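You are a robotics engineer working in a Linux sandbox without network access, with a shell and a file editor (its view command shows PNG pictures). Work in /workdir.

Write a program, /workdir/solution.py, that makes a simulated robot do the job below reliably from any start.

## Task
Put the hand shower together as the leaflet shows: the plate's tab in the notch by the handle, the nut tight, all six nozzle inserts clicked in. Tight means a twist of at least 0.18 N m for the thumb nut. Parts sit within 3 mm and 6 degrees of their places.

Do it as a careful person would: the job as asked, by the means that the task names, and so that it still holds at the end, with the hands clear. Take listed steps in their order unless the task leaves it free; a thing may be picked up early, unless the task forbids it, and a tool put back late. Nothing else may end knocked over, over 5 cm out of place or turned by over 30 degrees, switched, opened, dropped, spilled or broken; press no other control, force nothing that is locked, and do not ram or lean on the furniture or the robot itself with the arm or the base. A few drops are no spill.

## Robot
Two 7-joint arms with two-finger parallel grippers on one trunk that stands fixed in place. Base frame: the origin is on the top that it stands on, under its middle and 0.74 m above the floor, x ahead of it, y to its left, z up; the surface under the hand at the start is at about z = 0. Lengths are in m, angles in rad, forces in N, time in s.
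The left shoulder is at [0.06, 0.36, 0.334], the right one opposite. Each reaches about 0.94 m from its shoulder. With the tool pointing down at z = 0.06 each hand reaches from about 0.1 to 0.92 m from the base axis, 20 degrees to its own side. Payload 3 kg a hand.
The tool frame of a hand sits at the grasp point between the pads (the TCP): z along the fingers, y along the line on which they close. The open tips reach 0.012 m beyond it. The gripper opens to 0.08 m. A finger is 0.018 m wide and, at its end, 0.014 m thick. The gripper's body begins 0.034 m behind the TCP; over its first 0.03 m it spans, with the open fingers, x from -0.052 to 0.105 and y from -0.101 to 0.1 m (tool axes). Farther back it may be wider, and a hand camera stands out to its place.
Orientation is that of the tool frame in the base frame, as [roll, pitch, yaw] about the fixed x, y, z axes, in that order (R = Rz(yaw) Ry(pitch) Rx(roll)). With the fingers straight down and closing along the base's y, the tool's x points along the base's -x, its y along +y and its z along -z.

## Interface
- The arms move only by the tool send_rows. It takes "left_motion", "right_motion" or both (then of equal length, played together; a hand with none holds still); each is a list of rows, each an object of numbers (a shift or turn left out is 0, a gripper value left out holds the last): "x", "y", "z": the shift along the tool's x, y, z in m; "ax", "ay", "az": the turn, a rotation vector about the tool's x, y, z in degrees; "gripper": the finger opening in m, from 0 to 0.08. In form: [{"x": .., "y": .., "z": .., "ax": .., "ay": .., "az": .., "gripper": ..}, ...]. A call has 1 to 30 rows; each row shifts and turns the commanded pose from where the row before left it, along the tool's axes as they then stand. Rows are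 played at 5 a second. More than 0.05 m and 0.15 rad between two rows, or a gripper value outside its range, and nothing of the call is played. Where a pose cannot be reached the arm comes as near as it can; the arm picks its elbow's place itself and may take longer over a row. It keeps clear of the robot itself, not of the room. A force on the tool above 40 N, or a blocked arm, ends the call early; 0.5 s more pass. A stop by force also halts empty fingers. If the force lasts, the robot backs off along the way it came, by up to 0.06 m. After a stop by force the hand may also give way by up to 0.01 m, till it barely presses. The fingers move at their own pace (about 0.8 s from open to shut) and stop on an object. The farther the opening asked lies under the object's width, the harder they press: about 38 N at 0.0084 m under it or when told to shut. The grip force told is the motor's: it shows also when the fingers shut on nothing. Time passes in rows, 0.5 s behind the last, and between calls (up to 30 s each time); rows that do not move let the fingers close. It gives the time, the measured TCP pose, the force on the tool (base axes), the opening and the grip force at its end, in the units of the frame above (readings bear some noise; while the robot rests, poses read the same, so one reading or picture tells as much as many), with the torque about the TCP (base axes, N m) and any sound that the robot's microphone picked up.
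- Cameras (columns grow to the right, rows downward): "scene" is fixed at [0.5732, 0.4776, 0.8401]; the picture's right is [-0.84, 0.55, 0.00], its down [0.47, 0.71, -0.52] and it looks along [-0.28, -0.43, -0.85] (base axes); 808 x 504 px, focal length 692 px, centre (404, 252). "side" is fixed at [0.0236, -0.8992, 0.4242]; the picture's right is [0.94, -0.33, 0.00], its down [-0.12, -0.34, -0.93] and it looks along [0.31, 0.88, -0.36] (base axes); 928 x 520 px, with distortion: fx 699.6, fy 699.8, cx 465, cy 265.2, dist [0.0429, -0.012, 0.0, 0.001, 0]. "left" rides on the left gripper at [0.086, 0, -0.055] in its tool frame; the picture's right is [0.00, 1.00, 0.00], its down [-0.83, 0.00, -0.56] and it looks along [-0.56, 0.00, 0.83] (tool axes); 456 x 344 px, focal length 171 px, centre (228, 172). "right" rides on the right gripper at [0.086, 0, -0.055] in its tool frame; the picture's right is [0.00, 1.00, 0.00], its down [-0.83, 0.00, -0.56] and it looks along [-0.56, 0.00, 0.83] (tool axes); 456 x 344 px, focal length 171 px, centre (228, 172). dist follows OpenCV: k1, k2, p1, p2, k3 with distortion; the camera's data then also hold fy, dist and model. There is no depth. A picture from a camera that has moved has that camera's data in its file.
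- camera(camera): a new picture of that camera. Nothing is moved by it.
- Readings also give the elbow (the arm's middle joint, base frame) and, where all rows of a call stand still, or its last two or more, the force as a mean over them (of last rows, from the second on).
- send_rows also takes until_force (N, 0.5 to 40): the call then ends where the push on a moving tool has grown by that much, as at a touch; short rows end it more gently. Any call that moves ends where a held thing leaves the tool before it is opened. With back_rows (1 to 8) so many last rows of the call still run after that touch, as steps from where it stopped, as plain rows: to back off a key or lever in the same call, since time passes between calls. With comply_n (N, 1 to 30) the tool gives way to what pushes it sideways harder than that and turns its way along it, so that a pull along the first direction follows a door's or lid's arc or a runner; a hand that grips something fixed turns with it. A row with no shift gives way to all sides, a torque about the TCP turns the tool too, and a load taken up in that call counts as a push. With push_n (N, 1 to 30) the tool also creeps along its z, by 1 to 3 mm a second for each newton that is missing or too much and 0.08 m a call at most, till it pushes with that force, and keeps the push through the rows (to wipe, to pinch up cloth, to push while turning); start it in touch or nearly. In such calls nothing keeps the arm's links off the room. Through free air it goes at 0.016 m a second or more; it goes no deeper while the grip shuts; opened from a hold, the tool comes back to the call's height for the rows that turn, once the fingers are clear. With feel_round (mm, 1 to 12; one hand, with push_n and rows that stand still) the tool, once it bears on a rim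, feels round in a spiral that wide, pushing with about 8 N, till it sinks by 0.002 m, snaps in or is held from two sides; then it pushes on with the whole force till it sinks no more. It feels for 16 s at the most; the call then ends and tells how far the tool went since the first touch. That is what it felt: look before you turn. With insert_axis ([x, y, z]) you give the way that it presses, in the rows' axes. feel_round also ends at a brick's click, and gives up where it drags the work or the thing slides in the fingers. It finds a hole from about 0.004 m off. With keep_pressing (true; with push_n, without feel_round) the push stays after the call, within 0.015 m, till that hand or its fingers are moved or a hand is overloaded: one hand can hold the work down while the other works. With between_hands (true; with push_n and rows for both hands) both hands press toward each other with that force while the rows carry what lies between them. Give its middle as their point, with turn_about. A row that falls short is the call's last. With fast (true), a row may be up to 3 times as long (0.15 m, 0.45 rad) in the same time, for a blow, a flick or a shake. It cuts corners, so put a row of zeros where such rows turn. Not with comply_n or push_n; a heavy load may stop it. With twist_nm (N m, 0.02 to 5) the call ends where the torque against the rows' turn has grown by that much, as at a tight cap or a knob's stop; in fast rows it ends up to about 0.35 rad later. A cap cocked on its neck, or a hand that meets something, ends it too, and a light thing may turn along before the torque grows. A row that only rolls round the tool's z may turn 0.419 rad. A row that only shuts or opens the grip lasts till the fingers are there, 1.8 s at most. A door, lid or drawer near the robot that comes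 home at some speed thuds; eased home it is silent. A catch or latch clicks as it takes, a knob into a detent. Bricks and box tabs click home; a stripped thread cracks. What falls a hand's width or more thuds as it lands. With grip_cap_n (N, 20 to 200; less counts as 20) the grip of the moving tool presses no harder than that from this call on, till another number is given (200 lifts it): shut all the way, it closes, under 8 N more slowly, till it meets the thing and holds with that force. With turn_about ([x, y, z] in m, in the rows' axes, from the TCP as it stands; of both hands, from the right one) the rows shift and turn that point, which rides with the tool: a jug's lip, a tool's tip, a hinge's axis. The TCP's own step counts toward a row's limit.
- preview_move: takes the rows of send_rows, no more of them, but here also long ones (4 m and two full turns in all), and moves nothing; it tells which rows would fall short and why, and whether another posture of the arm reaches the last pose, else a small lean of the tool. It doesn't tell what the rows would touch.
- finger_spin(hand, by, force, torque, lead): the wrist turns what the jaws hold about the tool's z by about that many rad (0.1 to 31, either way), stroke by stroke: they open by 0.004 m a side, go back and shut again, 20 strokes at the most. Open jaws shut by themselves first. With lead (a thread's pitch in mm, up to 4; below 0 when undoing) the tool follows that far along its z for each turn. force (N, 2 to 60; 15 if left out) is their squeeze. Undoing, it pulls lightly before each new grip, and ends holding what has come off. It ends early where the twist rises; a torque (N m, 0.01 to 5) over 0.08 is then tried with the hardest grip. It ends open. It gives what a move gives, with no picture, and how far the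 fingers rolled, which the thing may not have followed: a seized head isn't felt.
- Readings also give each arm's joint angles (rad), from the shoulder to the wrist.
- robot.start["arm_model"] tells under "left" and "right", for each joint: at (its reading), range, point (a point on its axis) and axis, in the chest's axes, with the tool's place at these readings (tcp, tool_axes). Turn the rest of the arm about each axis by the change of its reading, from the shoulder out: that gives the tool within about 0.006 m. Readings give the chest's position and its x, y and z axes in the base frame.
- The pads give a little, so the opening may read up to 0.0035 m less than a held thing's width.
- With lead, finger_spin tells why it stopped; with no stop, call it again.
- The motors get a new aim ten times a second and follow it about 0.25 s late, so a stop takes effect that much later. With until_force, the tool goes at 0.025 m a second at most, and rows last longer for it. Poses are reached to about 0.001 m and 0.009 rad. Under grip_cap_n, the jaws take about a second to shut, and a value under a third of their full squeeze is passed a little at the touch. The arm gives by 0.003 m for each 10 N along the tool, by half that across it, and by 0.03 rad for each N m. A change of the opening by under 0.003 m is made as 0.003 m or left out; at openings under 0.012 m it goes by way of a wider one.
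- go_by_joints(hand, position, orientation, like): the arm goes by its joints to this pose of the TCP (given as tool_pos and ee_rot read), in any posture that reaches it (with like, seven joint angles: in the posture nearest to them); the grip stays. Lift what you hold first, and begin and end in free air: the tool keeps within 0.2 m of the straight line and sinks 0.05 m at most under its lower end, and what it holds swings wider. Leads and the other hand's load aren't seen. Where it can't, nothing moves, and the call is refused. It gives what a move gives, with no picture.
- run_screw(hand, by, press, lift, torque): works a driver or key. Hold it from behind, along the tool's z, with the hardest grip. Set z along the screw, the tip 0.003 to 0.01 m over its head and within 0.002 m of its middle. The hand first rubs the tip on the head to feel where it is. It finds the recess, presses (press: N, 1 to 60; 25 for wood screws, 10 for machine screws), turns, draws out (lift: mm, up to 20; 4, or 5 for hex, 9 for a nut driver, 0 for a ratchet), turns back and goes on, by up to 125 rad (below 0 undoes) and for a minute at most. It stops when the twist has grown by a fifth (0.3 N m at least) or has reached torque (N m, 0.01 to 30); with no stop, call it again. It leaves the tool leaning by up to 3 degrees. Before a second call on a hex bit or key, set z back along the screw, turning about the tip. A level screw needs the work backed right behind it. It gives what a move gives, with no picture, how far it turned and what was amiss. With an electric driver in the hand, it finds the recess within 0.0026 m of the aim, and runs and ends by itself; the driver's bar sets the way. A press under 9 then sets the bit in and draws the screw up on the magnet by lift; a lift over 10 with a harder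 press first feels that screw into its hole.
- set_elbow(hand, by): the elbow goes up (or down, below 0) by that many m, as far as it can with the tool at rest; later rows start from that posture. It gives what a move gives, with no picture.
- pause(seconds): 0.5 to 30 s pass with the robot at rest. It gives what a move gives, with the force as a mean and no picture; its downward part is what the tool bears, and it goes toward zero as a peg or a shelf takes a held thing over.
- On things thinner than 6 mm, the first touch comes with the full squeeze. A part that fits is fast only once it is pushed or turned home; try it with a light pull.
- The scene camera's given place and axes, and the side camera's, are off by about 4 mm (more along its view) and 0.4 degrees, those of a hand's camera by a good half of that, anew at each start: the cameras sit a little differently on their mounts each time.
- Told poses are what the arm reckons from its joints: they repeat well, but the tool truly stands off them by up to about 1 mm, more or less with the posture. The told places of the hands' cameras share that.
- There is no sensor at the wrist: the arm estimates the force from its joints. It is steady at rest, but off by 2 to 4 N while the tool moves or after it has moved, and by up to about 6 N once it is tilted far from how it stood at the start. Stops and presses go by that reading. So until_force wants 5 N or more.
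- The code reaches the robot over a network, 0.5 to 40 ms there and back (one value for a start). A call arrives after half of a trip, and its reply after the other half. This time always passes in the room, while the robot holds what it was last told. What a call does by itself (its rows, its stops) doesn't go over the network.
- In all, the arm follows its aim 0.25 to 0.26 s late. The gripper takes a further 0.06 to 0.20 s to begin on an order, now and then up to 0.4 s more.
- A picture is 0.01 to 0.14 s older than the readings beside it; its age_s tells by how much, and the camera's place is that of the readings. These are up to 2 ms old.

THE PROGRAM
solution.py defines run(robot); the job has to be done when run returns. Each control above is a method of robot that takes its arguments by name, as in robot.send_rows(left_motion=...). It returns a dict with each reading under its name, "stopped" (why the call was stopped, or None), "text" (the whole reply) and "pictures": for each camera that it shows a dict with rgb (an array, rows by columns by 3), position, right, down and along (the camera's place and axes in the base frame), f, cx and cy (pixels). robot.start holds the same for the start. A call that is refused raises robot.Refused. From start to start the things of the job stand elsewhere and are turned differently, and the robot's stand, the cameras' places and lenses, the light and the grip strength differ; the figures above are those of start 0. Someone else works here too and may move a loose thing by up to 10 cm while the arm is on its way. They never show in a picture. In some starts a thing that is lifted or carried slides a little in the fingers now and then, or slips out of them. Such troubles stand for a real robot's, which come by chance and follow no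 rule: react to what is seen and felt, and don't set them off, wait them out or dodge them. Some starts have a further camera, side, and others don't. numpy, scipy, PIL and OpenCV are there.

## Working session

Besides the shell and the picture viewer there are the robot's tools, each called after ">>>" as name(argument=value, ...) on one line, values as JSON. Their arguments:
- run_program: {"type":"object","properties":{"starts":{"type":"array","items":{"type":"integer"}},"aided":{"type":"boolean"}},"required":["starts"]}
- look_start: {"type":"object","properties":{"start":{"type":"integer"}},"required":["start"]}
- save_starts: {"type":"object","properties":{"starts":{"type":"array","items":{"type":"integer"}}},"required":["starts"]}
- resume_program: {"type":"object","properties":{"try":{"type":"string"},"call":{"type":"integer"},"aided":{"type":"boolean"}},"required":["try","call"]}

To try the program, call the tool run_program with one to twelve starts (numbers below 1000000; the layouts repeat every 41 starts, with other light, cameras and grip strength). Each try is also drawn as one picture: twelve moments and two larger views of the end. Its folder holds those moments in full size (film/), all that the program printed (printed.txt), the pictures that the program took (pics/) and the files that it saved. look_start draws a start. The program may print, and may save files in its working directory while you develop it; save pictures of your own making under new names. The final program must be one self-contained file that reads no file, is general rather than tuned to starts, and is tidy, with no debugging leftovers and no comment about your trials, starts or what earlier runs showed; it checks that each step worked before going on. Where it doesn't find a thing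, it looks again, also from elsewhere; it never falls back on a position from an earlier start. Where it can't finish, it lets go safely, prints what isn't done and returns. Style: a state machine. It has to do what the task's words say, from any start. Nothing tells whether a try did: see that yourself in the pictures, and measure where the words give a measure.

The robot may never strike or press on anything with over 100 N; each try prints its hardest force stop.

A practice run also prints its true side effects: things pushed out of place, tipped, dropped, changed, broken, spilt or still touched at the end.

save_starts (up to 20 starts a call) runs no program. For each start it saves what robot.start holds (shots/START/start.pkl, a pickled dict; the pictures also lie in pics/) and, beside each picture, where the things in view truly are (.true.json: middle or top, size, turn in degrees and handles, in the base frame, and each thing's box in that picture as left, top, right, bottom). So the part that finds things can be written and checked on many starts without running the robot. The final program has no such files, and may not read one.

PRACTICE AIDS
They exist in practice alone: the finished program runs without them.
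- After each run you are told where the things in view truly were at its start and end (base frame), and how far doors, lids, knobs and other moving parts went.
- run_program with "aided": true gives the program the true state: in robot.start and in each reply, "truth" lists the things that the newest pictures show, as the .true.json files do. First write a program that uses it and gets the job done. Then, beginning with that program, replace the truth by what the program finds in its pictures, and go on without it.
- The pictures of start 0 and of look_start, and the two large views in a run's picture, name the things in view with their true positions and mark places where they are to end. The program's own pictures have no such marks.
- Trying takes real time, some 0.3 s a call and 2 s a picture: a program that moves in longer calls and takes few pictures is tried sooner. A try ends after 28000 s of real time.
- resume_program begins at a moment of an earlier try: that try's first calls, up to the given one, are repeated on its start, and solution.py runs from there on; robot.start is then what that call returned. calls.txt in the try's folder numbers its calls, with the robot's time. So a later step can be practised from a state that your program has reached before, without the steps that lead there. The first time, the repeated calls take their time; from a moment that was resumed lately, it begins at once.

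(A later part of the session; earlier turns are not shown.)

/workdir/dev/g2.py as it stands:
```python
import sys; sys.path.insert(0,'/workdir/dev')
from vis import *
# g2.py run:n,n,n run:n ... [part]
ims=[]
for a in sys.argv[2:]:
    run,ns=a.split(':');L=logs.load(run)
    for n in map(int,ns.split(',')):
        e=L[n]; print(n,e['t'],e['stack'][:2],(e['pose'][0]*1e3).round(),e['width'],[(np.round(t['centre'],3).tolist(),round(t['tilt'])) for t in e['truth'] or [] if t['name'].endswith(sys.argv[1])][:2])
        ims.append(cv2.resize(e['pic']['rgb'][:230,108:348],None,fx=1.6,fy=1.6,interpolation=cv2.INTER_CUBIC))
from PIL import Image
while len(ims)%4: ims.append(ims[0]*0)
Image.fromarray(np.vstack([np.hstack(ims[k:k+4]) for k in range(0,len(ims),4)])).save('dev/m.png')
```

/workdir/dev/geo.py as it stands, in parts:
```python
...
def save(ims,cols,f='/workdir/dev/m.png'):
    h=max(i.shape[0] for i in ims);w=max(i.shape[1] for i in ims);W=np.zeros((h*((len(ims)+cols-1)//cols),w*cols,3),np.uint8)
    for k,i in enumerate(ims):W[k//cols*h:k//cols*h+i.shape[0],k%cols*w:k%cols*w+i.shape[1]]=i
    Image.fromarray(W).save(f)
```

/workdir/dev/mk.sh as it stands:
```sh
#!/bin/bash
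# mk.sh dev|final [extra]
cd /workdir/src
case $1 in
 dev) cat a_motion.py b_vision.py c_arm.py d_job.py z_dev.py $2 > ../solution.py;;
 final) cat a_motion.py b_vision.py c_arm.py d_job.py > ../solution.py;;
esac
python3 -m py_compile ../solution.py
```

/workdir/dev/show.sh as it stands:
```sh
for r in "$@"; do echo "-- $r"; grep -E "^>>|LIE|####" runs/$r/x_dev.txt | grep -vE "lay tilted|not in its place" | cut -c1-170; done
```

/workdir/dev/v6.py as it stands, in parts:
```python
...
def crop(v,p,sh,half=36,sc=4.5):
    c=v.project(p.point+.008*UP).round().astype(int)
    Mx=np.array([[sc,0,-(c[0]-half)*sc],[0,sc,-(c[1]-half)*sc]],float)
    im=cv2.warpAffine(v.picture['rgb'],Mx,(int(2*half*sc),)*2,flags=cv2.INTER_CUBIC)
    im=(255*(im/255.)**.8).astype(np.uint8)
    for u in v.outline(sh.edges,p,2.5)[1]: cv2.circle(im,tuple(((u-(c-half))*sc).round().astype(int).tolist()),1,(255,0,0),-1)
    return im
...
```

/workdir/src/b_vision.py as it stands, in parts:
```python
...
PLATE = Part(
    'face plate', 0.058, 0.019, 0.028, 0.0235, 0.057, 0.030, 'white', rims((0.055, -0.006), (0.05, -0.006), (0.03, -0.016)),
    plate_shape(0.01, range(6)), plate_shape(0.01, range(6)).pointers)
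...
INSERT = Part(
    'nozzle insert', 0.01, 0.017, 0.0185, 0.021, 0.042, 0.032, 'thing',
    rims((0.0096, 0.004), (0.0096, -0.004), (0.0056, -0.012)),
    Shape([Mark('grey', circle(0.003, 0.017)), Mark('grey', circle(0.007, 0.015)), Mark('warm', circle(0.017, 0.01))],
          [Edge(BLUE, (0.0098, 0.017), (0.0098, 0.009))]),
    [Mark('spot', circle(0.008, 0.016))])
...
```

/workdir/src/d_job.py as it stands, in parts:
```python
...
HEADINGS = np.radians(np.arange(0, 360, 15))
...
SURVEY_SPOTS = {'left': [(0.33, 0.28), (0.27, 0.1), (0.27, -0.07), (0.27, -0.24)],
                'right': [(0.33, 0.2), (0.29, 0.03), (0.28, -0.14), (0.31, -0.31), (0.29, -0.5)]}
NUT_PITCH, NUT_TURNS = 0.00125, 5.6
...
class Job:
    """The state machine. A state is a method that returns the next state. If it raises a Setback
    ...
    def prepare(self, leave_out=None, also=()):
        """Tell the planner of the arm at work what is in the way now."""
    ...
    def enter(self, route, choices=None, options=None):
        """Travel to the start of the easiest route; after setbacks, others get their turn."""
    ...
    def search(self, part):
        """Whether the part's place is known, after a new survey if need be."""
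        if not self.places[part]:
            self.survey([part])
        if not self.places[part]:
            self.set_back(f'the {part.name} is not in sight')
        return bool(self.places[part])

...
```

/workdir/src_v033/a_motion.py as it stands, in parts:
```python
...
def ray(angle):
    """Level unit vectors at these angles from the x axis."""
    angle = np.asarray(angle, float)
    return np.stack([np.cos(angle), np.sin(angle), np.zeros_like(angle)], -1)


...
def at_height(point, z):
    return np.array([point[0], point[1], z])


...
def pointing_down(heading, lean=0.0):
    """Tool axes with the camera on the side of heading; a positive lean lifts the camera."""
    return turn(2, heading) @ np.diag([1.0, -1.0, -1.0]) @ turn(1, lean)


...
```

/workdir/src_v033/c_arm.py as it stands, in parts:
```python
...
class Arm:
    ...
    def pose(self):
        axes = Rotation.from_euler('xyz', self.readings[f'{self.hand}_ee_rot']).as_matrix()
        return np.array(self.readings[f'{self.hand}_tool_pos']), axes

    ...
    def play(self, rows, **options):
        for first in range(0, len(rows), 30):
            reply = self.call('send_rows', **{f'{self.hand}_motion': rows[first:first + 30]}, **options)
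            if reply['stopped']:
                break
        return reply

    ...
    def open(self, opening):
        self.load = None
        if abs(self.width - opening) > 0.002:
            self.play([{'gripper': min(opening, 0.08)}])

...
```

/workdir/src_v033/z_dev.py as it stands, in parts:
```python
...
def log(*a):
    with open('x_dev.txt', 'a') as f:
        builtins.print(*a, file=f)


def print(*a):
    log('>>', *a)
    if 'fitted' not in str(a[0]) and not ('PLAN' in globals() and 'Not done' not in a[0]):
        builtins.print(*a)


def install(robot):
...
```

```bash
cd /workdir; sed -i "s/(0.31, -0.31), (0.29, -0.5)/(0.33, -0.31), (0.3, -0.5)/" src/d_job.py
cat > src/t_stress.py <<'E'


def tamper(job):
    rng = np.random.default_rng(int(abs(job.left.pose[0][0]) * 1e4) + SEED)
    todo = {p: list(k) for p, k in PLAN.items()}
    for name in ('put_on_stud', 'put_in_hole'):
        def state(real=getattr(job, name)):
            arm, part = job.arm, job.part
            fresh = job.setbacks == 0 or todo.get(part.name) and part is not INSERT
            if arm.load and todo.get(part.name) and fresh:
                kind = todo[part.name].pop(0)
                job.setbacks = 0
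                here = arm.pose[0]
                if kind == 'h':      # on or by the head
                    spot = job.head.point + (rng.uniform(0.02, 0.085) + 0.04 * (part is PLATE)) * ray(rng.uniform(-3.14, 3.14))
                elif kind == 'n':    # near where it was taken
                    spot = here + rng.uniform(0, 0.07) * ray(rng.uniform(-3.14, 3.14))
                else:                # on the way
                    spot = here + rng.uniform(0.2, 0.8) * (job.head.point - here) + rng.uniform(0, 0.05) * ray(rng.uniform(-3.14, 3.14))
                spot = at_height(spot, rng.uniform(0.095, 0.15))
                job.prepare()
                try:
                    job.enter(lambda h: [(spot, pointing_down(h))], HEADINGS)
                except OutOfReach:
                    pass
                log(f'#### drop {kind} of {part.name} at {arm.pose[0].round(3)} head {job.head.point.round(3)}')
                arm.load = None
                step = rng.normal(0, 0.006, 2) * (kind != 'h')
                arm.play([{'gripper': part.width + 0.012, 'x': step[0], 'y': step[1]}] + [{'x': step[0], 'y': step[1]}] * 2 + [{}] * 2)
            elif not any(todo.values()) and arm.load and STOP:
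                return None
            return real()
        state.__name__ = name
        setattr(job, name, state)


def run(robot):
    global JOB
    install(robot)
    JOB = Job(robot)
    tamper(JOB)
    JOB.run()
E
cat > src/t_plan.py <<'E'
PLAN, SEED, STOP = {'flow disc': 'w', 'rotor': 'w', 'face plate': 'w', 'spray ring': 'w', 'thumb nut': 'w', 'nozzle insert': 'nnnwn'}, 1, False
E
dev/mk.sh dev "t_plan.py t_stress.py"; grep -n "within=0.01" src/d_job.py | head -2
```

```text
160:        self.grasp(self.go_over_stray(lie, leans), place, within=0.01)
```

>>> run_program(starts=[30,37,38,39], aided=true)

```text
start 30: the program crashed; ended at 304 s after 251 calls; force stops 0; side effects: none; picture: runs/034_start30/film.png
truly, at the start (base frame, m): shower body middle [0.197, -0.095, 0.028], turned -84.0 degrees; flow disc middle [0.209, 0.144, 0.005], turned -97.0 degrees; rotor middle [0.077, 0.098, 0.006], turned -117.0 degrees; face plate middle [0.364, 0.154, 0.01], turned -31.0 degrees; spray ring middle [0.207, 0.264, 0.004], turned -117.0 degrees; nozzle insert middle [0.349, -0.225, 0.015], turned -90.0 degrees; nozzle insert middle [0.349, -0.28, 0.015], turned -90.0 degrees; nozzle insert middle [0.349, -0.335, 0.015], turned -90.0 degrees; nozzle insert middle [0.401, -0.225, 0.015], turned -90.0 degrees; nozzle insert middle [0.401, -0.28, 0.015], turned -90.0 degrees; nozzle insert middle [0.401, -0.335, 0.015], turned -90.0 degrees; thumb nut middle [0.257, -0.306, 0.006], turned -70.0 degrees; leaflet middle [0.595, -0.089, 0.133], turned -90.0 degrees
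truly, at the end (base frame, m): shower body middle [0.197, -0.094, 0.028], turned -85.0 degrees; flow disc middle [0.191, -0.022, 0.017], turned -30.0 degrees; rotor middle [0.191, -0.022, 0.027], turned 62.0 degrees; face plate middle [0.365, 0.154, 0.01], turned -32.0 degrees; spray ring middle [0.207, 0.264, 0.004], turned -117.0 degrees; nozzle insert middle [0.349, -0.225, 0.015], turned -90.0 degrees; nozzle insert middle [0.349, -0.28, 0.015], turned -90.0 degrees; nozzle insert middle [0.349, -0.335, 0.015], turned -90.0 degrees; nozzle insert middle [0.401, -0.225, 0.015], turned -90.0 degrees; nozzle insert middle [0.401, -0.28, 0.015], turned -90.0 degrees; nozzle insert middle [0.401, -0.335, 0.015], turned -90.0 degrees; thumb nut middle [0.257, -0.306, 0.006], turned -70.0 degrees; leaflet middle [0.595, -0.089, 0.133], turned -90.0 degrees
Traceback (most recent call last):
  File "solution.py", line 1155, in attempt
    return action()
  File "solution.py", line 778, in lift
    self.draw_back()
    ~~~~~~~~~~~~~~^^
  File "solution.py", line 773, in draw_back
    self.move(clear, 0.005, by_way_of=[backed(self.pose, 0.4 * gap(self.pose, clear)[0])])
    ~~~~~~~~~^^^^^^^^^^^^^^^^^^^^^^^^^^^^^^^^^^^^^^^^^^^^^^^^^^^^^^^^^^^^^^^^^^^^^^^^^^^^^
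  File "solution.py", line 727, in move
    reply = self.play(self.rows_to(way))
  File "solution.py", line 701, in play
    reply = self.call('send_rows', **{f'{self.hand}_motion': rows[first:first + 30]}, **options)
  File "solution.py", line 1524, in call
    return real_call(self, control, **arguments)
  File "solution.py", line 696, in call
    raise Setback(f'the {lost.name} left the fingers')
<run_path>.Setback: the face plate left the fingers

During handling of the above exception, another exception occurred:

Traceback (most recent call last):
  File "solution.py", line 1640, in run
    JOB.run()
    ~~~~~~~^^
  File "solution.py", line 866, in run
    state = state()
  File "solution.py", line 1584, in g
    return f(self)
  File "solution.py", line 918, in pick
    self.take(grasps)
    ~~~~~~~~~^^^^^^^^
  File "solution.py", line 1280, in take
    self.grasp(grasp_route(part, place.point)(choice), place)
    ~~~~~~~~~~^^^^^^^^^^^^^^^^^^^^^^^^^^^^^^^^^^^^^^^^^^^^^^^
  File "solution.py", line 1312, in grasp
    self.attempt(arm.lift)
    ~~~~~~~~~~~~^^^^^^^^^^
  File "solution.py", line 1157, in attempt
    print(setback)
    ~~~~~^^^^^^^^^
  File "solution.py", line 1490, in print
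    if 'fitted' not in str(a[0]) and not ('PLAN' in globals() and 'Not done' not in a[0]):
                                                                  ^^^^^^^^^^^^^^^^^^^^^^
TypeError: argument of type 'Setback' is not iterable

start 37: the program ran to its end; ended at 1523 s after 1194 calls; force stops 1, the hardest at 40 N; side effects: none; picture: runs/034_start37/film.png
truly, at the start (base frame, m): shower body middle [0.244, -0.297, 0.028], turned -84.0 degrees; flow disc middle [0.14, -0.106, 0.005], turned -92.0 degrees; rotor middle [0.209, -0.022, 0.006], turned -110.0 degrees; face plate middle [0.351, 0.044, 0.01], turned -74.0 degrees; spray ring middle [0.136, 0.186, 0.004], turned -67.0 degrees; nozzle insert middle [0.349, -0.375, 0.015], turned -90.0 degrees; nozzle insert middle [0.349, -0.43, 0.015], turned -90.0 degrees; nozzle insert middle [0.349, -0.485, 0.015], turned -90.0 degrees; nozzle insert middle [0.401, -0.375, 0.015], turned -90.0 degrees; nozzle insert middle [0.401, -0.43, 0.015], turned -90.0 degrees; nozzle insert middle [0.401, -0.485, 0.015], turned -90.0 degrees; thumb nut middle [0.142, -0.473, 0.006], turned -78.0 degrees; leaflet middle [0.56, -0.206, 0.133], turned -93.0 degrees
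truly, at the end (base frame, m): shower body middle [0.294, 0.046, 0.028], turned -101.0 degrees; face plate middle [0.307, 0.115, 0.04], turned -101.0 degrees; spray ring middle [0.307, 0.119, 0.044], turned -55.0 degrees; nozzle insert middle [0.32, 0.083, 0.041], turned 93.0 degrees; nozzle insert middle [0.295, 0.155, 0.041], turned -73.0 degrees; nozzle insert middle [0.27, 0.126, 0.041], turned -55.0 degrees; nozzle insert middle [0.345, 0.112, 0.041], turned -122.0 degrees; nozzle insert middle [0.332, 0.148, 0.041], turned -9.0 degrees; nozzle insert middle [0.283, 0.09, 0.041], turned -74.0 degrees; thumb nut middle [0.308, 0.118, 0.055], turned -70.0 degrees

start 38: the program ran to its end; ended at 1128 s after 857 calls; force stops 1, the hardest at 40 N; side effects: none; picture: runs/034_start38/film.png
truly, at the start (base frame, m): shower body middle [0.223, -0.29, 0.028], turned -81.0 degrees; flow disc middle [0.166, -0.012, 0.005], turned -80.0 degrees; rotor middle [0.081, 0.048, 0.006], turned -101.0 degrees; face plate middle [0.347, 0.044, 0.01], turned -66.0 degrees; spray ring middle [0.231, 0.095, 0.004], turned -107.0 degrees; nozzle insert middle [0.349, -0.375, 0.015], turned -90.0 degrees; nozzle insert middle [0.349, -0.43, 0.015], turned -90.0 degrees; nozzle insert middle [0.349, -0.485, 0.015], turned -90.0 degrees; nozzle insert middle [0.401, -0.375, 0.015], turned -90.0 degrees; nozzle insert middle [0.401, -0.43, 0.015], turned -90.0 degrees; nozzle insert middle [0.401, -0.485, 0.015], turned -90.0 degrees; thumb nut middle [0.202, -0.495, 0.006], turned -82.0 degrees; leaflet middle [0.545, -0.073, 0.133], turned -93.0 degrees
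truly, at the end (base frame, m): shower body middle [0.284, 0.037, 0.028], turned -103.0 degrees; flow disc middle [0.3, 0.108, 0.017], turned -119.0 degrees; rotor middle [0.3, 0.108, 0.027], turned -102.0 degrees; face plate middle [0.299, 0.105, 0.04], turned -103.0 degrees; spray ring middle [0.3, 0.109, 0.044], turned -91.0 degrees; nozzle insert middle [0.349, -0.375, 0.015], turned -90.0 degrees; nozzle insert middle [0.349, -0.43, 0.015], turned -90.0 degrees; nozzle insert middle [0.349, -0.485, 0.015], turned -90.0 degrees; nozzle insert middle [0.401, -0.375, 0.015], turned -90.0 degrees; nozzle insert middle [0.401, -0.43, 0.015], turned -90.0 degrees; nozzle insert middle [0.401, -0.485, 0.015], turned -90.0 degrees; thumb nut middle [0.412, 0.183, 0.006], turned -92.0 degrees
Not done: thumb nut, nozzle insert, nozzle insert, nozzle insert, nozzle insert, nozzle insert, nozzle insert

start 39: the program ran to its end; ended at 1331 s after 943 calls; force stops 0; side effects: none; picture: runs/034_start39/film.png
truly, at the start (base frame, m): shower body middle [0.231, -0.274, 0.028], turned -98.0 degrees; flow disc middle [0.163, -0.075, 0.005], turned -103.0 degrees; rotor middle [0.092, 0.046, 0.006], turned -58.0 degrees; face plate middle [0.347, -0.018, 0.01], turned -65.0 degrees; spray ring middle [0.199, 0.073, 0.004], turned -99.0 degrees; nozzle insert middle [0.349, -0.375, 0.015], turned -90.0 degrees; nozzle insert middle [0.349, -0.43, 0.015], turned -90.0 degrees; nozzle insert middle [0.349, -0.485, 0.015], turned -90.0 degrees; nozzle insert middle [0.401, -0.375, 0.015], turned -90.0 degrees; nozzle insert middle [0.401, -0.43, 0.015], turned -90.0 degrees; nozzle insert middle [0.401, -0.485, 0.015], turned -90.0 degrees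; thumb nut middle [0.166, -0.458, 0.006], turned -76.0 degrees; leaflet middle [0.583, -0.095, 0.133], turned -80.0 degrees
truly, at the end (base frame, m): shower body middle [0.231, -0.274, 0.028], turned -98.0 degrees; flow disc middle [0.241, -0.202, 0.017], turned -103.0 degrees; rotor middle [0.332, 0.013, 0.016], turned -41.0 degrees; face plate middle [0.347, -0.018, 0.01], turned -65.0 degrees; spray ring middle [0.199, 0.073, 0.004], turned -99.0 degrees; nozzle insert middle [0.349, -0.375, 0.015], turned -90.0 degrees; nozzle insert middle [0.349, -0.43, 0.015], turned -90.0 degrees; nozzle insert middle [0.349, -0.485, 0.015], turned -90.0 degrees; nozzle insert middle [0.401, -0.375, 0.015], turned -90.0 degrees; nozzle insert middle [0.401, -0.43, 0.015], turned -90.0 degrees; nozzle insert middle [0.401, -0.485, 0.015], turned -90.0 degrees; thumb nut middle [0.166, -0.458, 0.006], turned -76.0 degrees
Not done: rotor, face plate, spray ring, thumb nut, nozzle insert, nozzle insert, nozzle insert, nozzle insert, nozzle insert, nozzle insert
```

```bash
cd /workdir; sed -i "s/'Not done' not in a\[0\]/'Not done' not in str(a[0])/" src/z_dev.py; dev/show.sh 034_start39 | sed -n '/rotor/,$p' | head -n 14;  dev/show.sh 034_start38 | sed -n '/of thumb nut/,$p' | head -n 20; dev/show.sh 034_start37 | cut -c1-130| grep -v "fitted\|LIE grasp"; grep -h "passed its limit" -B1 runs/034_start3[78]/x_dev.txt | cut -c1-150
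```

```text
#### drop w of rotor at [0.331 0.015 0.107] head [ 0.241 -0.202  0.   ]
   LIE 29+4 orange reach 0.03 score 0.62 at [ 337 -356   14] tilt 90 yaw -5 | true off [ -5 369   2] tilt 0 from head 233
   LIE 33+4 orange reach 0.03 score 0.60 at [ 342 -357   13] tilt 90 yaw -57 | true off [-10 370   3] tilt 0 from head 233
   LIE 37+4 orange reach 0.03 score 0.60 at [ 409 -356   13] tilt 90 yaw -81 | true off [-77 369   3] tilt 0 from head 233
   LIE 42+4 orange reach 0.075 score 0.52 at [ 244 -213   51] tilt 90 yaw 2 | true off [ 88 226 -35] tilt 0 from head 233
   LIE 51+4 orange reach 0.03 score 0.63 at [ 342 -356   13] tilt 90 yaw 72 | true off [-10 369   3] tilt 0 from head 233
   LIE 55+4 orange reach 0.03 score 0.61 at [ 408 -357   13] tilt 90 yaw -80 | true off [-76 370   3] tilt 0 from head 233
   LIE 59+2 orange reach 0.03 score 0.65 at [ 372 -365   13] tilt 90 yaw 75 | true off [-40 378   3] tilt 0 from head 233
   LIE 62+4 orange reach 0.075 score 0.52 at [ 231 -193   52] tilt 90 yaw -143 | true off [101 206 -36] tilt 0 from head 233
   LIE 71+4 orange reach 0.03 score 0.62 at [ 342 -356   14] tilt 90 yaw 83 | true off [-10 369   2] tilt 0 from head 233
   LIE 75+4 orange reach 0.03 score 0.60 at [ 364 -357   14] tilt 90 yaw 180 | true off [-32 370   2] tilt 0 from head 233
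   LIE 80+4 orange reach 0.075 score 0.52 at [ 230 -197   50] tilt 90 yaw -130 | true off [102 210 -34] tilt 0 from head 233
   LIE 90+4 orange reach 0.075 score 0.52 at [ 254 -204   53] tilt 90 yaw 69 | true off [ 78 217 -37] tilt 0 from head 233
   LIE 99+4 orange reach 0.03 score 0.63 at [ 341 -357   13] tilt 90 yaw 79 | true off [ -9 370   3] tilt 0 from head 233
#### drop w of thumb nut at [0.358 0.165 0.133] head [0.3   0.108 0.   ]
   LIE 96+4 thing reach 0.03 score 0.77 at [367 155  16] tilt 90 yaw -174 | true off [ -2   0 -10] tilt 180 from head 80
   LIE 101+4 spot reach 0.075 score 0.64 at [362 143  39] tilt 90 yaw 131 | true off [  3  12 -33] tilt 180 from head 80
   LIE 101+4 thing reach 0.075 score 0.73 at [365 153  16] tilt 90 yaw -120 | true off [  0   2 -10] tilt 180 from head 80
   LIE grasp heading 6 lean 0 off [ 0.  0. -4.] radial 35
   LIE 105+4 thing reach 0.03 score 0.78 at [400 208  11] tilt 25 yaw 153 | true off [ 0  1 -5] tilt 180 from head 142
   LIE grasp heading 153 lean -25 off [-1.  0. -7.] radial 45
   LIE 109+4 thing reach 0.03 score 0.78 at [418 181  15] tilt 52 yaw -113 | true off [ 0  3 -9] tilt 180 from head 140
   LIE grasp heading -75 lean 0 off [ 0.  0. -4.] radial 32
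   LIE 113+4 thing reach 0.03 score 0.78 at [403 210  11] tilt 19 yaw 142 | true off [ 0  0 -5] tilt 180 from head 144
   LIE grasp heading 142 lean -25 off [-1.  0. -7.] radial 45
   LIE 117+4 thing reach 0.03 score 0.79 at [416 180  12] tilt 23 yaw -46 | true off [-2  1 -6] tilt 180 from head 135
   LIE grasp heading -60 lean 0 off [ 0.  0. -4.] radial 32
   LIE 121+4 thing reach 0.03 score 0.80 at [400 212  12] tilt 23 yaw -200 | true off [ 0  0 -6] tilt 180 from head 144
   LIE grasp heading 160 lean -25 off [-1. -0. -7.] radial 46
>> set_down_stray: the thumb nut left the fingers
   LIE 125+4 thing reach 0.03 score 0.45 at [395 199  16] tilt 90 yaw -16 | true off [-103   22  -10] tilt 180 from head 113
   LIE 135+4 thing reach 0.03 score 0.77 at [293 220  12] tilt 23 yaw -206 | true off [-1  1 -6] tilt 180 from head 113
   LIE 139+4 thing reach 0.03 score 0.57 at [248 -59  48] tilt 90 yaw 174 | true off [ 44 280 -42] tilt 180 from head 113
   LIE 144+4 spot reach 0.075 score 0.69 at [321 177  36] tilt 90 yaw -24 | true off [-29  44 -30] tilt 180 from head 113
-- 034_start37
#### drop w of flow disc at [ 0.165 -0.133  0.102] head [ 0.238 -0.222  0.   ]
   LIE 14+4 blue reach 0.03 score 0.93 at [ 164 -135    5] tilt 0 yaw -169 | true off [0 0 0] tilt 0 from head 115
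#### drop w of rotor at [ 0.249 -0.108  0.122] head [ 0.237 -0.224  0.   ]
   LIE 28+4 orange reach 0.03 score 0.92 at [ 249 -105    7] tilt 0 yaw -196 | true off [ 0 -1 -1] tilt 0 from head 119
#### drop w of face plate at [ 0.294 -0.112  0.109] head [ 0.237 -0.224  0.   ]
   LIE 42+4 white reach 0.03 score 0.93 at [ 296 -112   16] tilt 0 yaw -55 | true off [ 2 -4 -6] tilt 0 from head 124
#### drop w of spray ring at [ 0.315 -0.036  0.14 ] head [ 0.237 -0.225  0.   ]
   LIE 57+4 dark reach 0.03 score 0.85 at [315 -36   7] tilt 6 yaw 176 | true off [ 0 -1 -3] tilt 0 from head 204
>> set_down: the thumb nut left the fingers
   LIE 84+4 thing reach 0.03 score 0.85 at [479 102   8] tilt 7 yaw -104 | true off [ 0  0 -2] tilt 0 from head 177
#### drop w of thumb nut at [0.449 0.128 0.137] head [0.302 0.111 0.   ]
   LIE 96+4 thing reach 0.03 score 0.84 at [448 131   8] tilt 14 yaw 97 | true off [-1 -1 -2] tilt 0 from head 147
   LIE 100+4 thing reach 0.03 score 0.86 at [400 209   8] tilt 10 yaw 130 | true off [ 0  0 -2] tilt 0 from head 139
#### drop n of nozzle insert at [ 0.401 -0.368  0.138] head [0.302 0.112 0.   ]
   LIE 116+4 thing reach 0.03 score 0.84 at [ 341 -314   11] tilt 92 yaw 137 | true off [ 4 -3 -1] tilt 90 from head 430
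   LIE 120+4 thing reach 0.03 score 0.86 at [381 215  11] tilt 62 yaw 134 | true off [ 1  0 -1] tilt 90 from head 131
>> fetch_stray: no grip on the nozzle insert: the fingers are 0.015 apart
   LIE 124+4 thing reach 0.03 score 0.88 at [382 208  10] tilt 90 yaw -139 | true off [2 3 0] tilt 90 from head 129
   LIE 128+4 thing reach 0.03 score 0.87 at [384 208  10] tilt 90 yaw -17 | true off [-6  2  0] tilt 90 from head 124
>> set_down_stray: stopped in row 1 (right hand): the force on the tool passed its limit at 40 N (the readings are from after the 
   LIE 132+4 thing reach 0.03 score 0.92 at [380 210  13] tilt 0 yaw -143 | true off [-1  0 -4] tilt 0 from head 125
#### drop n of nozzle insert at [ 0.398 -0.42   0.102] head [0.303 0.112 0.   ]
   LIE 146+4 thing reach 0.03 score 0.87 at [ 313 -312   12] tilt 60 yaw -128 | true off [ 2  3 -3] tilt 60 from head 422
   LIE 150+4 thing reach 0.03 score 0.89 at [400 209  12] tilt 58 yaw -184 | true off [ 3 -1 -3] tilt 60 from head 139
   LIE 154+4 thing reach 0.03 score 0.92 at [394 209  13] tilt 0 yaw -63 | true off [-1  0 -4] tilt 0 from head 132
#### drop n of nozzle insert at [ 0.394 -0.418  0.101] head [0.303 0.114 0.   ]
   LIE 170+4 thing reach 0.03 score 0.88 at [ 392 -420   27] tilt 0 yaw -39 | true off [ 0 -1 -4] tilt 0 from head 542
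   LIE 174+4 thing reach 0.03 score 0.92 at [401 211  13] tilt 0 yaw -82 | true off [-1  0 -4] tilt 0 from head 137
#### drop w of nozzle insert at [ 0.322 -0.046  0.105] head [0.305 0.116 0.   ]
   LIE 188+4 thing reach 0.03 score 0.84 at [ 311 -131    9] tilt 91 yaw -168 | true off [3 1 1] tilt 90 from head 245
   LIE 192+4 thing reach 0.03 score 0.88 at [400 209  10] tilt 90 yaw -177 | true off [3 1 0] tilt 90 from head 136
   LIE 196+4 thing reach 0.03 score 0.93 at [400 209  13] tilt 0 yaw -84 | true off [-1  0 -4] tilt 0 from head 133
#### drop n of nozzle insert at [ 0.35  -0.486  0.143] head [0.306 0.119 0.   ]
   LIE 212+4 thing reach 0.03 score 0.90 at [ 230 -516   13] tilt 0 yaw 14 | true off [-1  0 -4] tilt 0 from head 639
>> The hand shower is put together.
      note right send_rows {'until_force': 6} 870.9 [0.3778 0.2118 0.0173] [-1.2, -1.3, -0.7] w 0.0173 ["stopped in row 8 (right hand): the force on t
      note right send_rows {} 873.3 [0.3765 0.2111 0.015 ] [-2.3, 1.1, -1.0] w 0.0272 ['stopped in row 1 (right hand): the force on the tool passed it
>> set_down_stray: stopped in row 1 (right hand): the force on the tool passed its limit at 40 N (the readings are from after the stop); the commanded
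--
      note right send_rows {'until_force': 10} 1037.6 [0.3495 0.1797 0.022 ] [1.2, -1.5, 6.7] w 0.0413 []
      note right send_rows {} 1038.8 [0.3484 0.181  0.0242] [-0.9, -0.1, 2.0] w 0.0 ['stopped in row 1 (right hand): the force on the tool passed its 
```

```bash
cd /workdir; python dev/g2.py nut 034_start38:105,107,109,111 034_start37:96,98,100,102; sed -n '/LIE 105+4/,/LIE 109+4/p' runs/034_start38/x_dev.txt | cut -c1-170; python - <<'E'
from PIL import Image
im=Image.open('/workdir/dev/m.png');w,h=384,368
out=Image.new('RGB',(4*330,2*330))
for r in range(2):
  for c in range(4): out.paste(im.crop((c*w+137,r*h+205,c*w+247,r*h+315)).resize((330,330),Image.BICUBIC),(c*330,r*330))
out.save('/workdir/dev/m.png')
E
```

```text
105 587.0 ['looks_at', 'find_stray'] [395. 209.  92.] 0.0424 [([0.4, 0.209, 0.006], 180)]
107 598.2 ['looks_at', 'find_stray'] [403. 214.  92.] 0.0424 [([0.4, 0.209, 0.006], 180)]
109 631.1 ['looks_at', 'find_stray'] [395. 209.  92.] 0.0429 [([0.418, 0.184, 0.006], 180)]
111 640.9 ['looks_at', 'find_stray'] [404. 214.  92.] 0.0429 [([0.418, 0.184, 0.006], 180)]
96 501.2 ['looks_at', 'find_stray'] [440. 125.  93.] 0.0408 [([0.447, 0.13, 0.006], 0)]
98 509.6 ['looks_at', 'find_stray'] [448. 132.  92.] 0.0408 [([0.447, 0.13, 0.006], 0)]
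100 532.1 ['looks_at', 'find_stray'] [395. 210.  93.] 0.0428 [([0.4, 0.209, 0.006], 0)]
102 544.4 ['looks_at', 'find_stray'] [405. 210.  92.] 0.0428 [([0.4, 0.209, 0.006], 0)]
   LIE 105+4 thing reach 0.03 score 0.78 at [400 208  11] tilt 25 yaw 153 | true off [ 0  1 -5] tilt 180 from head 142
   LIE grasp heading 153 lean -25 off [-1.  0. -7.] radial 45
      note right send_rows {'until_force': 10} 610.7 [0.398  0.2086 0.0175] [-1.3, 0.2, 0.1] w 0.0424 []
>> the thumb nut lay tilted by 25 degrees
== set_down_stray thumb nut t=615.2 cpu=50 turns=0.00
      note right send_rows {'until_force': 6} 623.5 [0.3982 0.213  0.02  ] [-1.6, 2.0, 1.5] w 0.0329 ["stopped in row 7 (right hand): the force on the tool changed by as 
== fetch_stray thumb nut t=626.9 cpu=50 turns=0.00
      look 109 ['looks_at', 'find_stray'] t=631.1
      look 110 ['looks_at', 'find_stray'] t=633.3
      look 111 ['looks_at', 'find_stray'] t=640.9
      look 112 ['looks_at', 'find_stray'] t=642.7
   LIE 109+4 thing reach 0.03 score 0.78 at [418 181  15] tilt 52 yaw -113 | true off [ 0  3 -9] tilt 180 from head 140
```

View /workdir/dev/m.png

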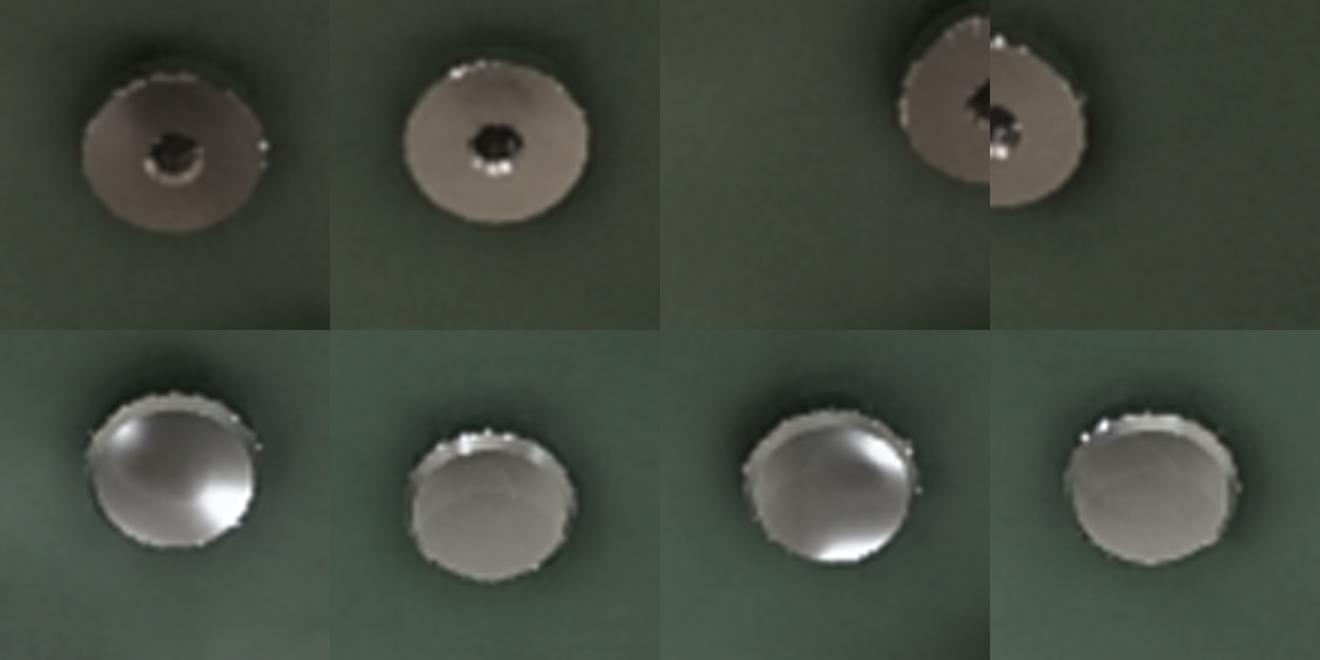

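```bash
cd /workdir; cat > dev/h9.py <<'E'
import glob,re,os
n=0;lifts=0
for r in sorted(glob.glob('runs/*/x_dev.txt')):
    if int(r[5:8])<22: continue
    L=open(r).read().split('\n'); t0=None; n+=1
    for k,l in enumerate(L):
        m=re.search(r"until_force': 10} ([\d.]+) \[(.*?)\]",l)
        if m: t0=float(m[1]); p0=m[2]; lifts+=1
        if 'held thing left' in l:
            m=re.search(r"} ([\d.]+) \[(.*?)\]",l)
            print(r[5:17],f'{float(m[1])-t0:5.1f}s',[round(float(x),2) for x in p0.split()],'->',[round(float(x),2) for x in m[2].split()],L[k+1][:60])
print(n,lifts)
E
python dev/h9.py
```

```text
023_start13/   2.8s [0.3, 0.05, 0.02] -> [0.3, 0.05, 0.09] >> the face plate left the fingers
023_start2/x 239.9s [0.11, 0.09, 0.01] -> [0.22, -0.11, 0.08] >> put_on_stud: the rotor left the fingers
024_start8/x   5.5s [0.45, -0.38, 0.03] -> [0.35, 0.14, 0.15] >> put_in_hole: the nozzle insert left the fingers
026_start8/x   7.0s [0.45, -0.38, 0.03] -> [0.47, -0.17, 0.12]       note right send_rows {'until_force': 10} 325.0 [ 0.398
028_start9/x   5.3s [0.4, 0.2, 0.02] -> [0.45, 0.2, 0.08] >> set_down: the stray insert left the fingers
028_start9/x   2.5s [0.4, -0.38, 0.03] -> [0.4, -0.38, 0.09] >> the stray insert left the fingers
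028_start9/x   2.4s [0.39, 0.05, 0.01] -> [0.39, 0.05, 0.09] >> the stray insert left the fingers
029_start18/   4.3s [0.12, -0.17, 0.01] -> [0.2, -0.17, 0.11] >> put_on_stud: the flow disc left the fingers
031_start12/   5.8s [0.41, 0.18, 0.01] -> [0.35, -0.06, 0.1] >> put_on_stud: the flow disc left the fingers
033_start31/   3.8s [0.33, 0.0, 0.02] -> [0.33, 0.0, 0.09] >> the face plate left the fingers
033_start31/   3.1s [0.46, 0.21, 0.02] -> [0.46, 0.21, 0.03] >> the face plate left the fingers
033_start33/   4.3s [0.19, -0.04, 0.01] -> [0.19, -0.04, 0.09] >> the flow disc left the fingers
033_start33/   5.5s [0.4, -0.43, 0.03] -> [0.48, -0.23, 0.11] >> put_in_hole: the nozzle insert left the fingers
033_start35/   5.1s [0.35, -0.54, 0.03] -> [0.46, -0.4, 0.13] >> put_in_hole: the nozzle insert left the fingers
033_start36/   6.5s [0.38, -0.01, 0.02] -> [0.25, -0.11, 0.14] >> put_on_stud: the face plate left the fingers
033_start36/   2.4s [0.38, 0.19, 0.02] -> [0.38, 0.19, 0.03] >> the face plate left the fingers
034_start30/   9.9s [0.13, 0.07, 0.01] -> [0.25, -0.08, 0.15] >> put_on_stud: the flow disc left the fingers
034_start30/   3.4s [0.36, 0.16, 0.02] -> [0.36, 0.16, 0.04] >> the face plate left the fingers
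034_start37/  11.1s [0.14, -0.48, 0.02] -> [0.45, 0.22, 0.12] >> set_down: the thumb nut left the fingers
034_start38/   7.6s [0.4, 0.21, 0.02] -> [0.3, 0.24, 0.08] >> set_down_stray: the thumb nut left the fingers
52 745
```

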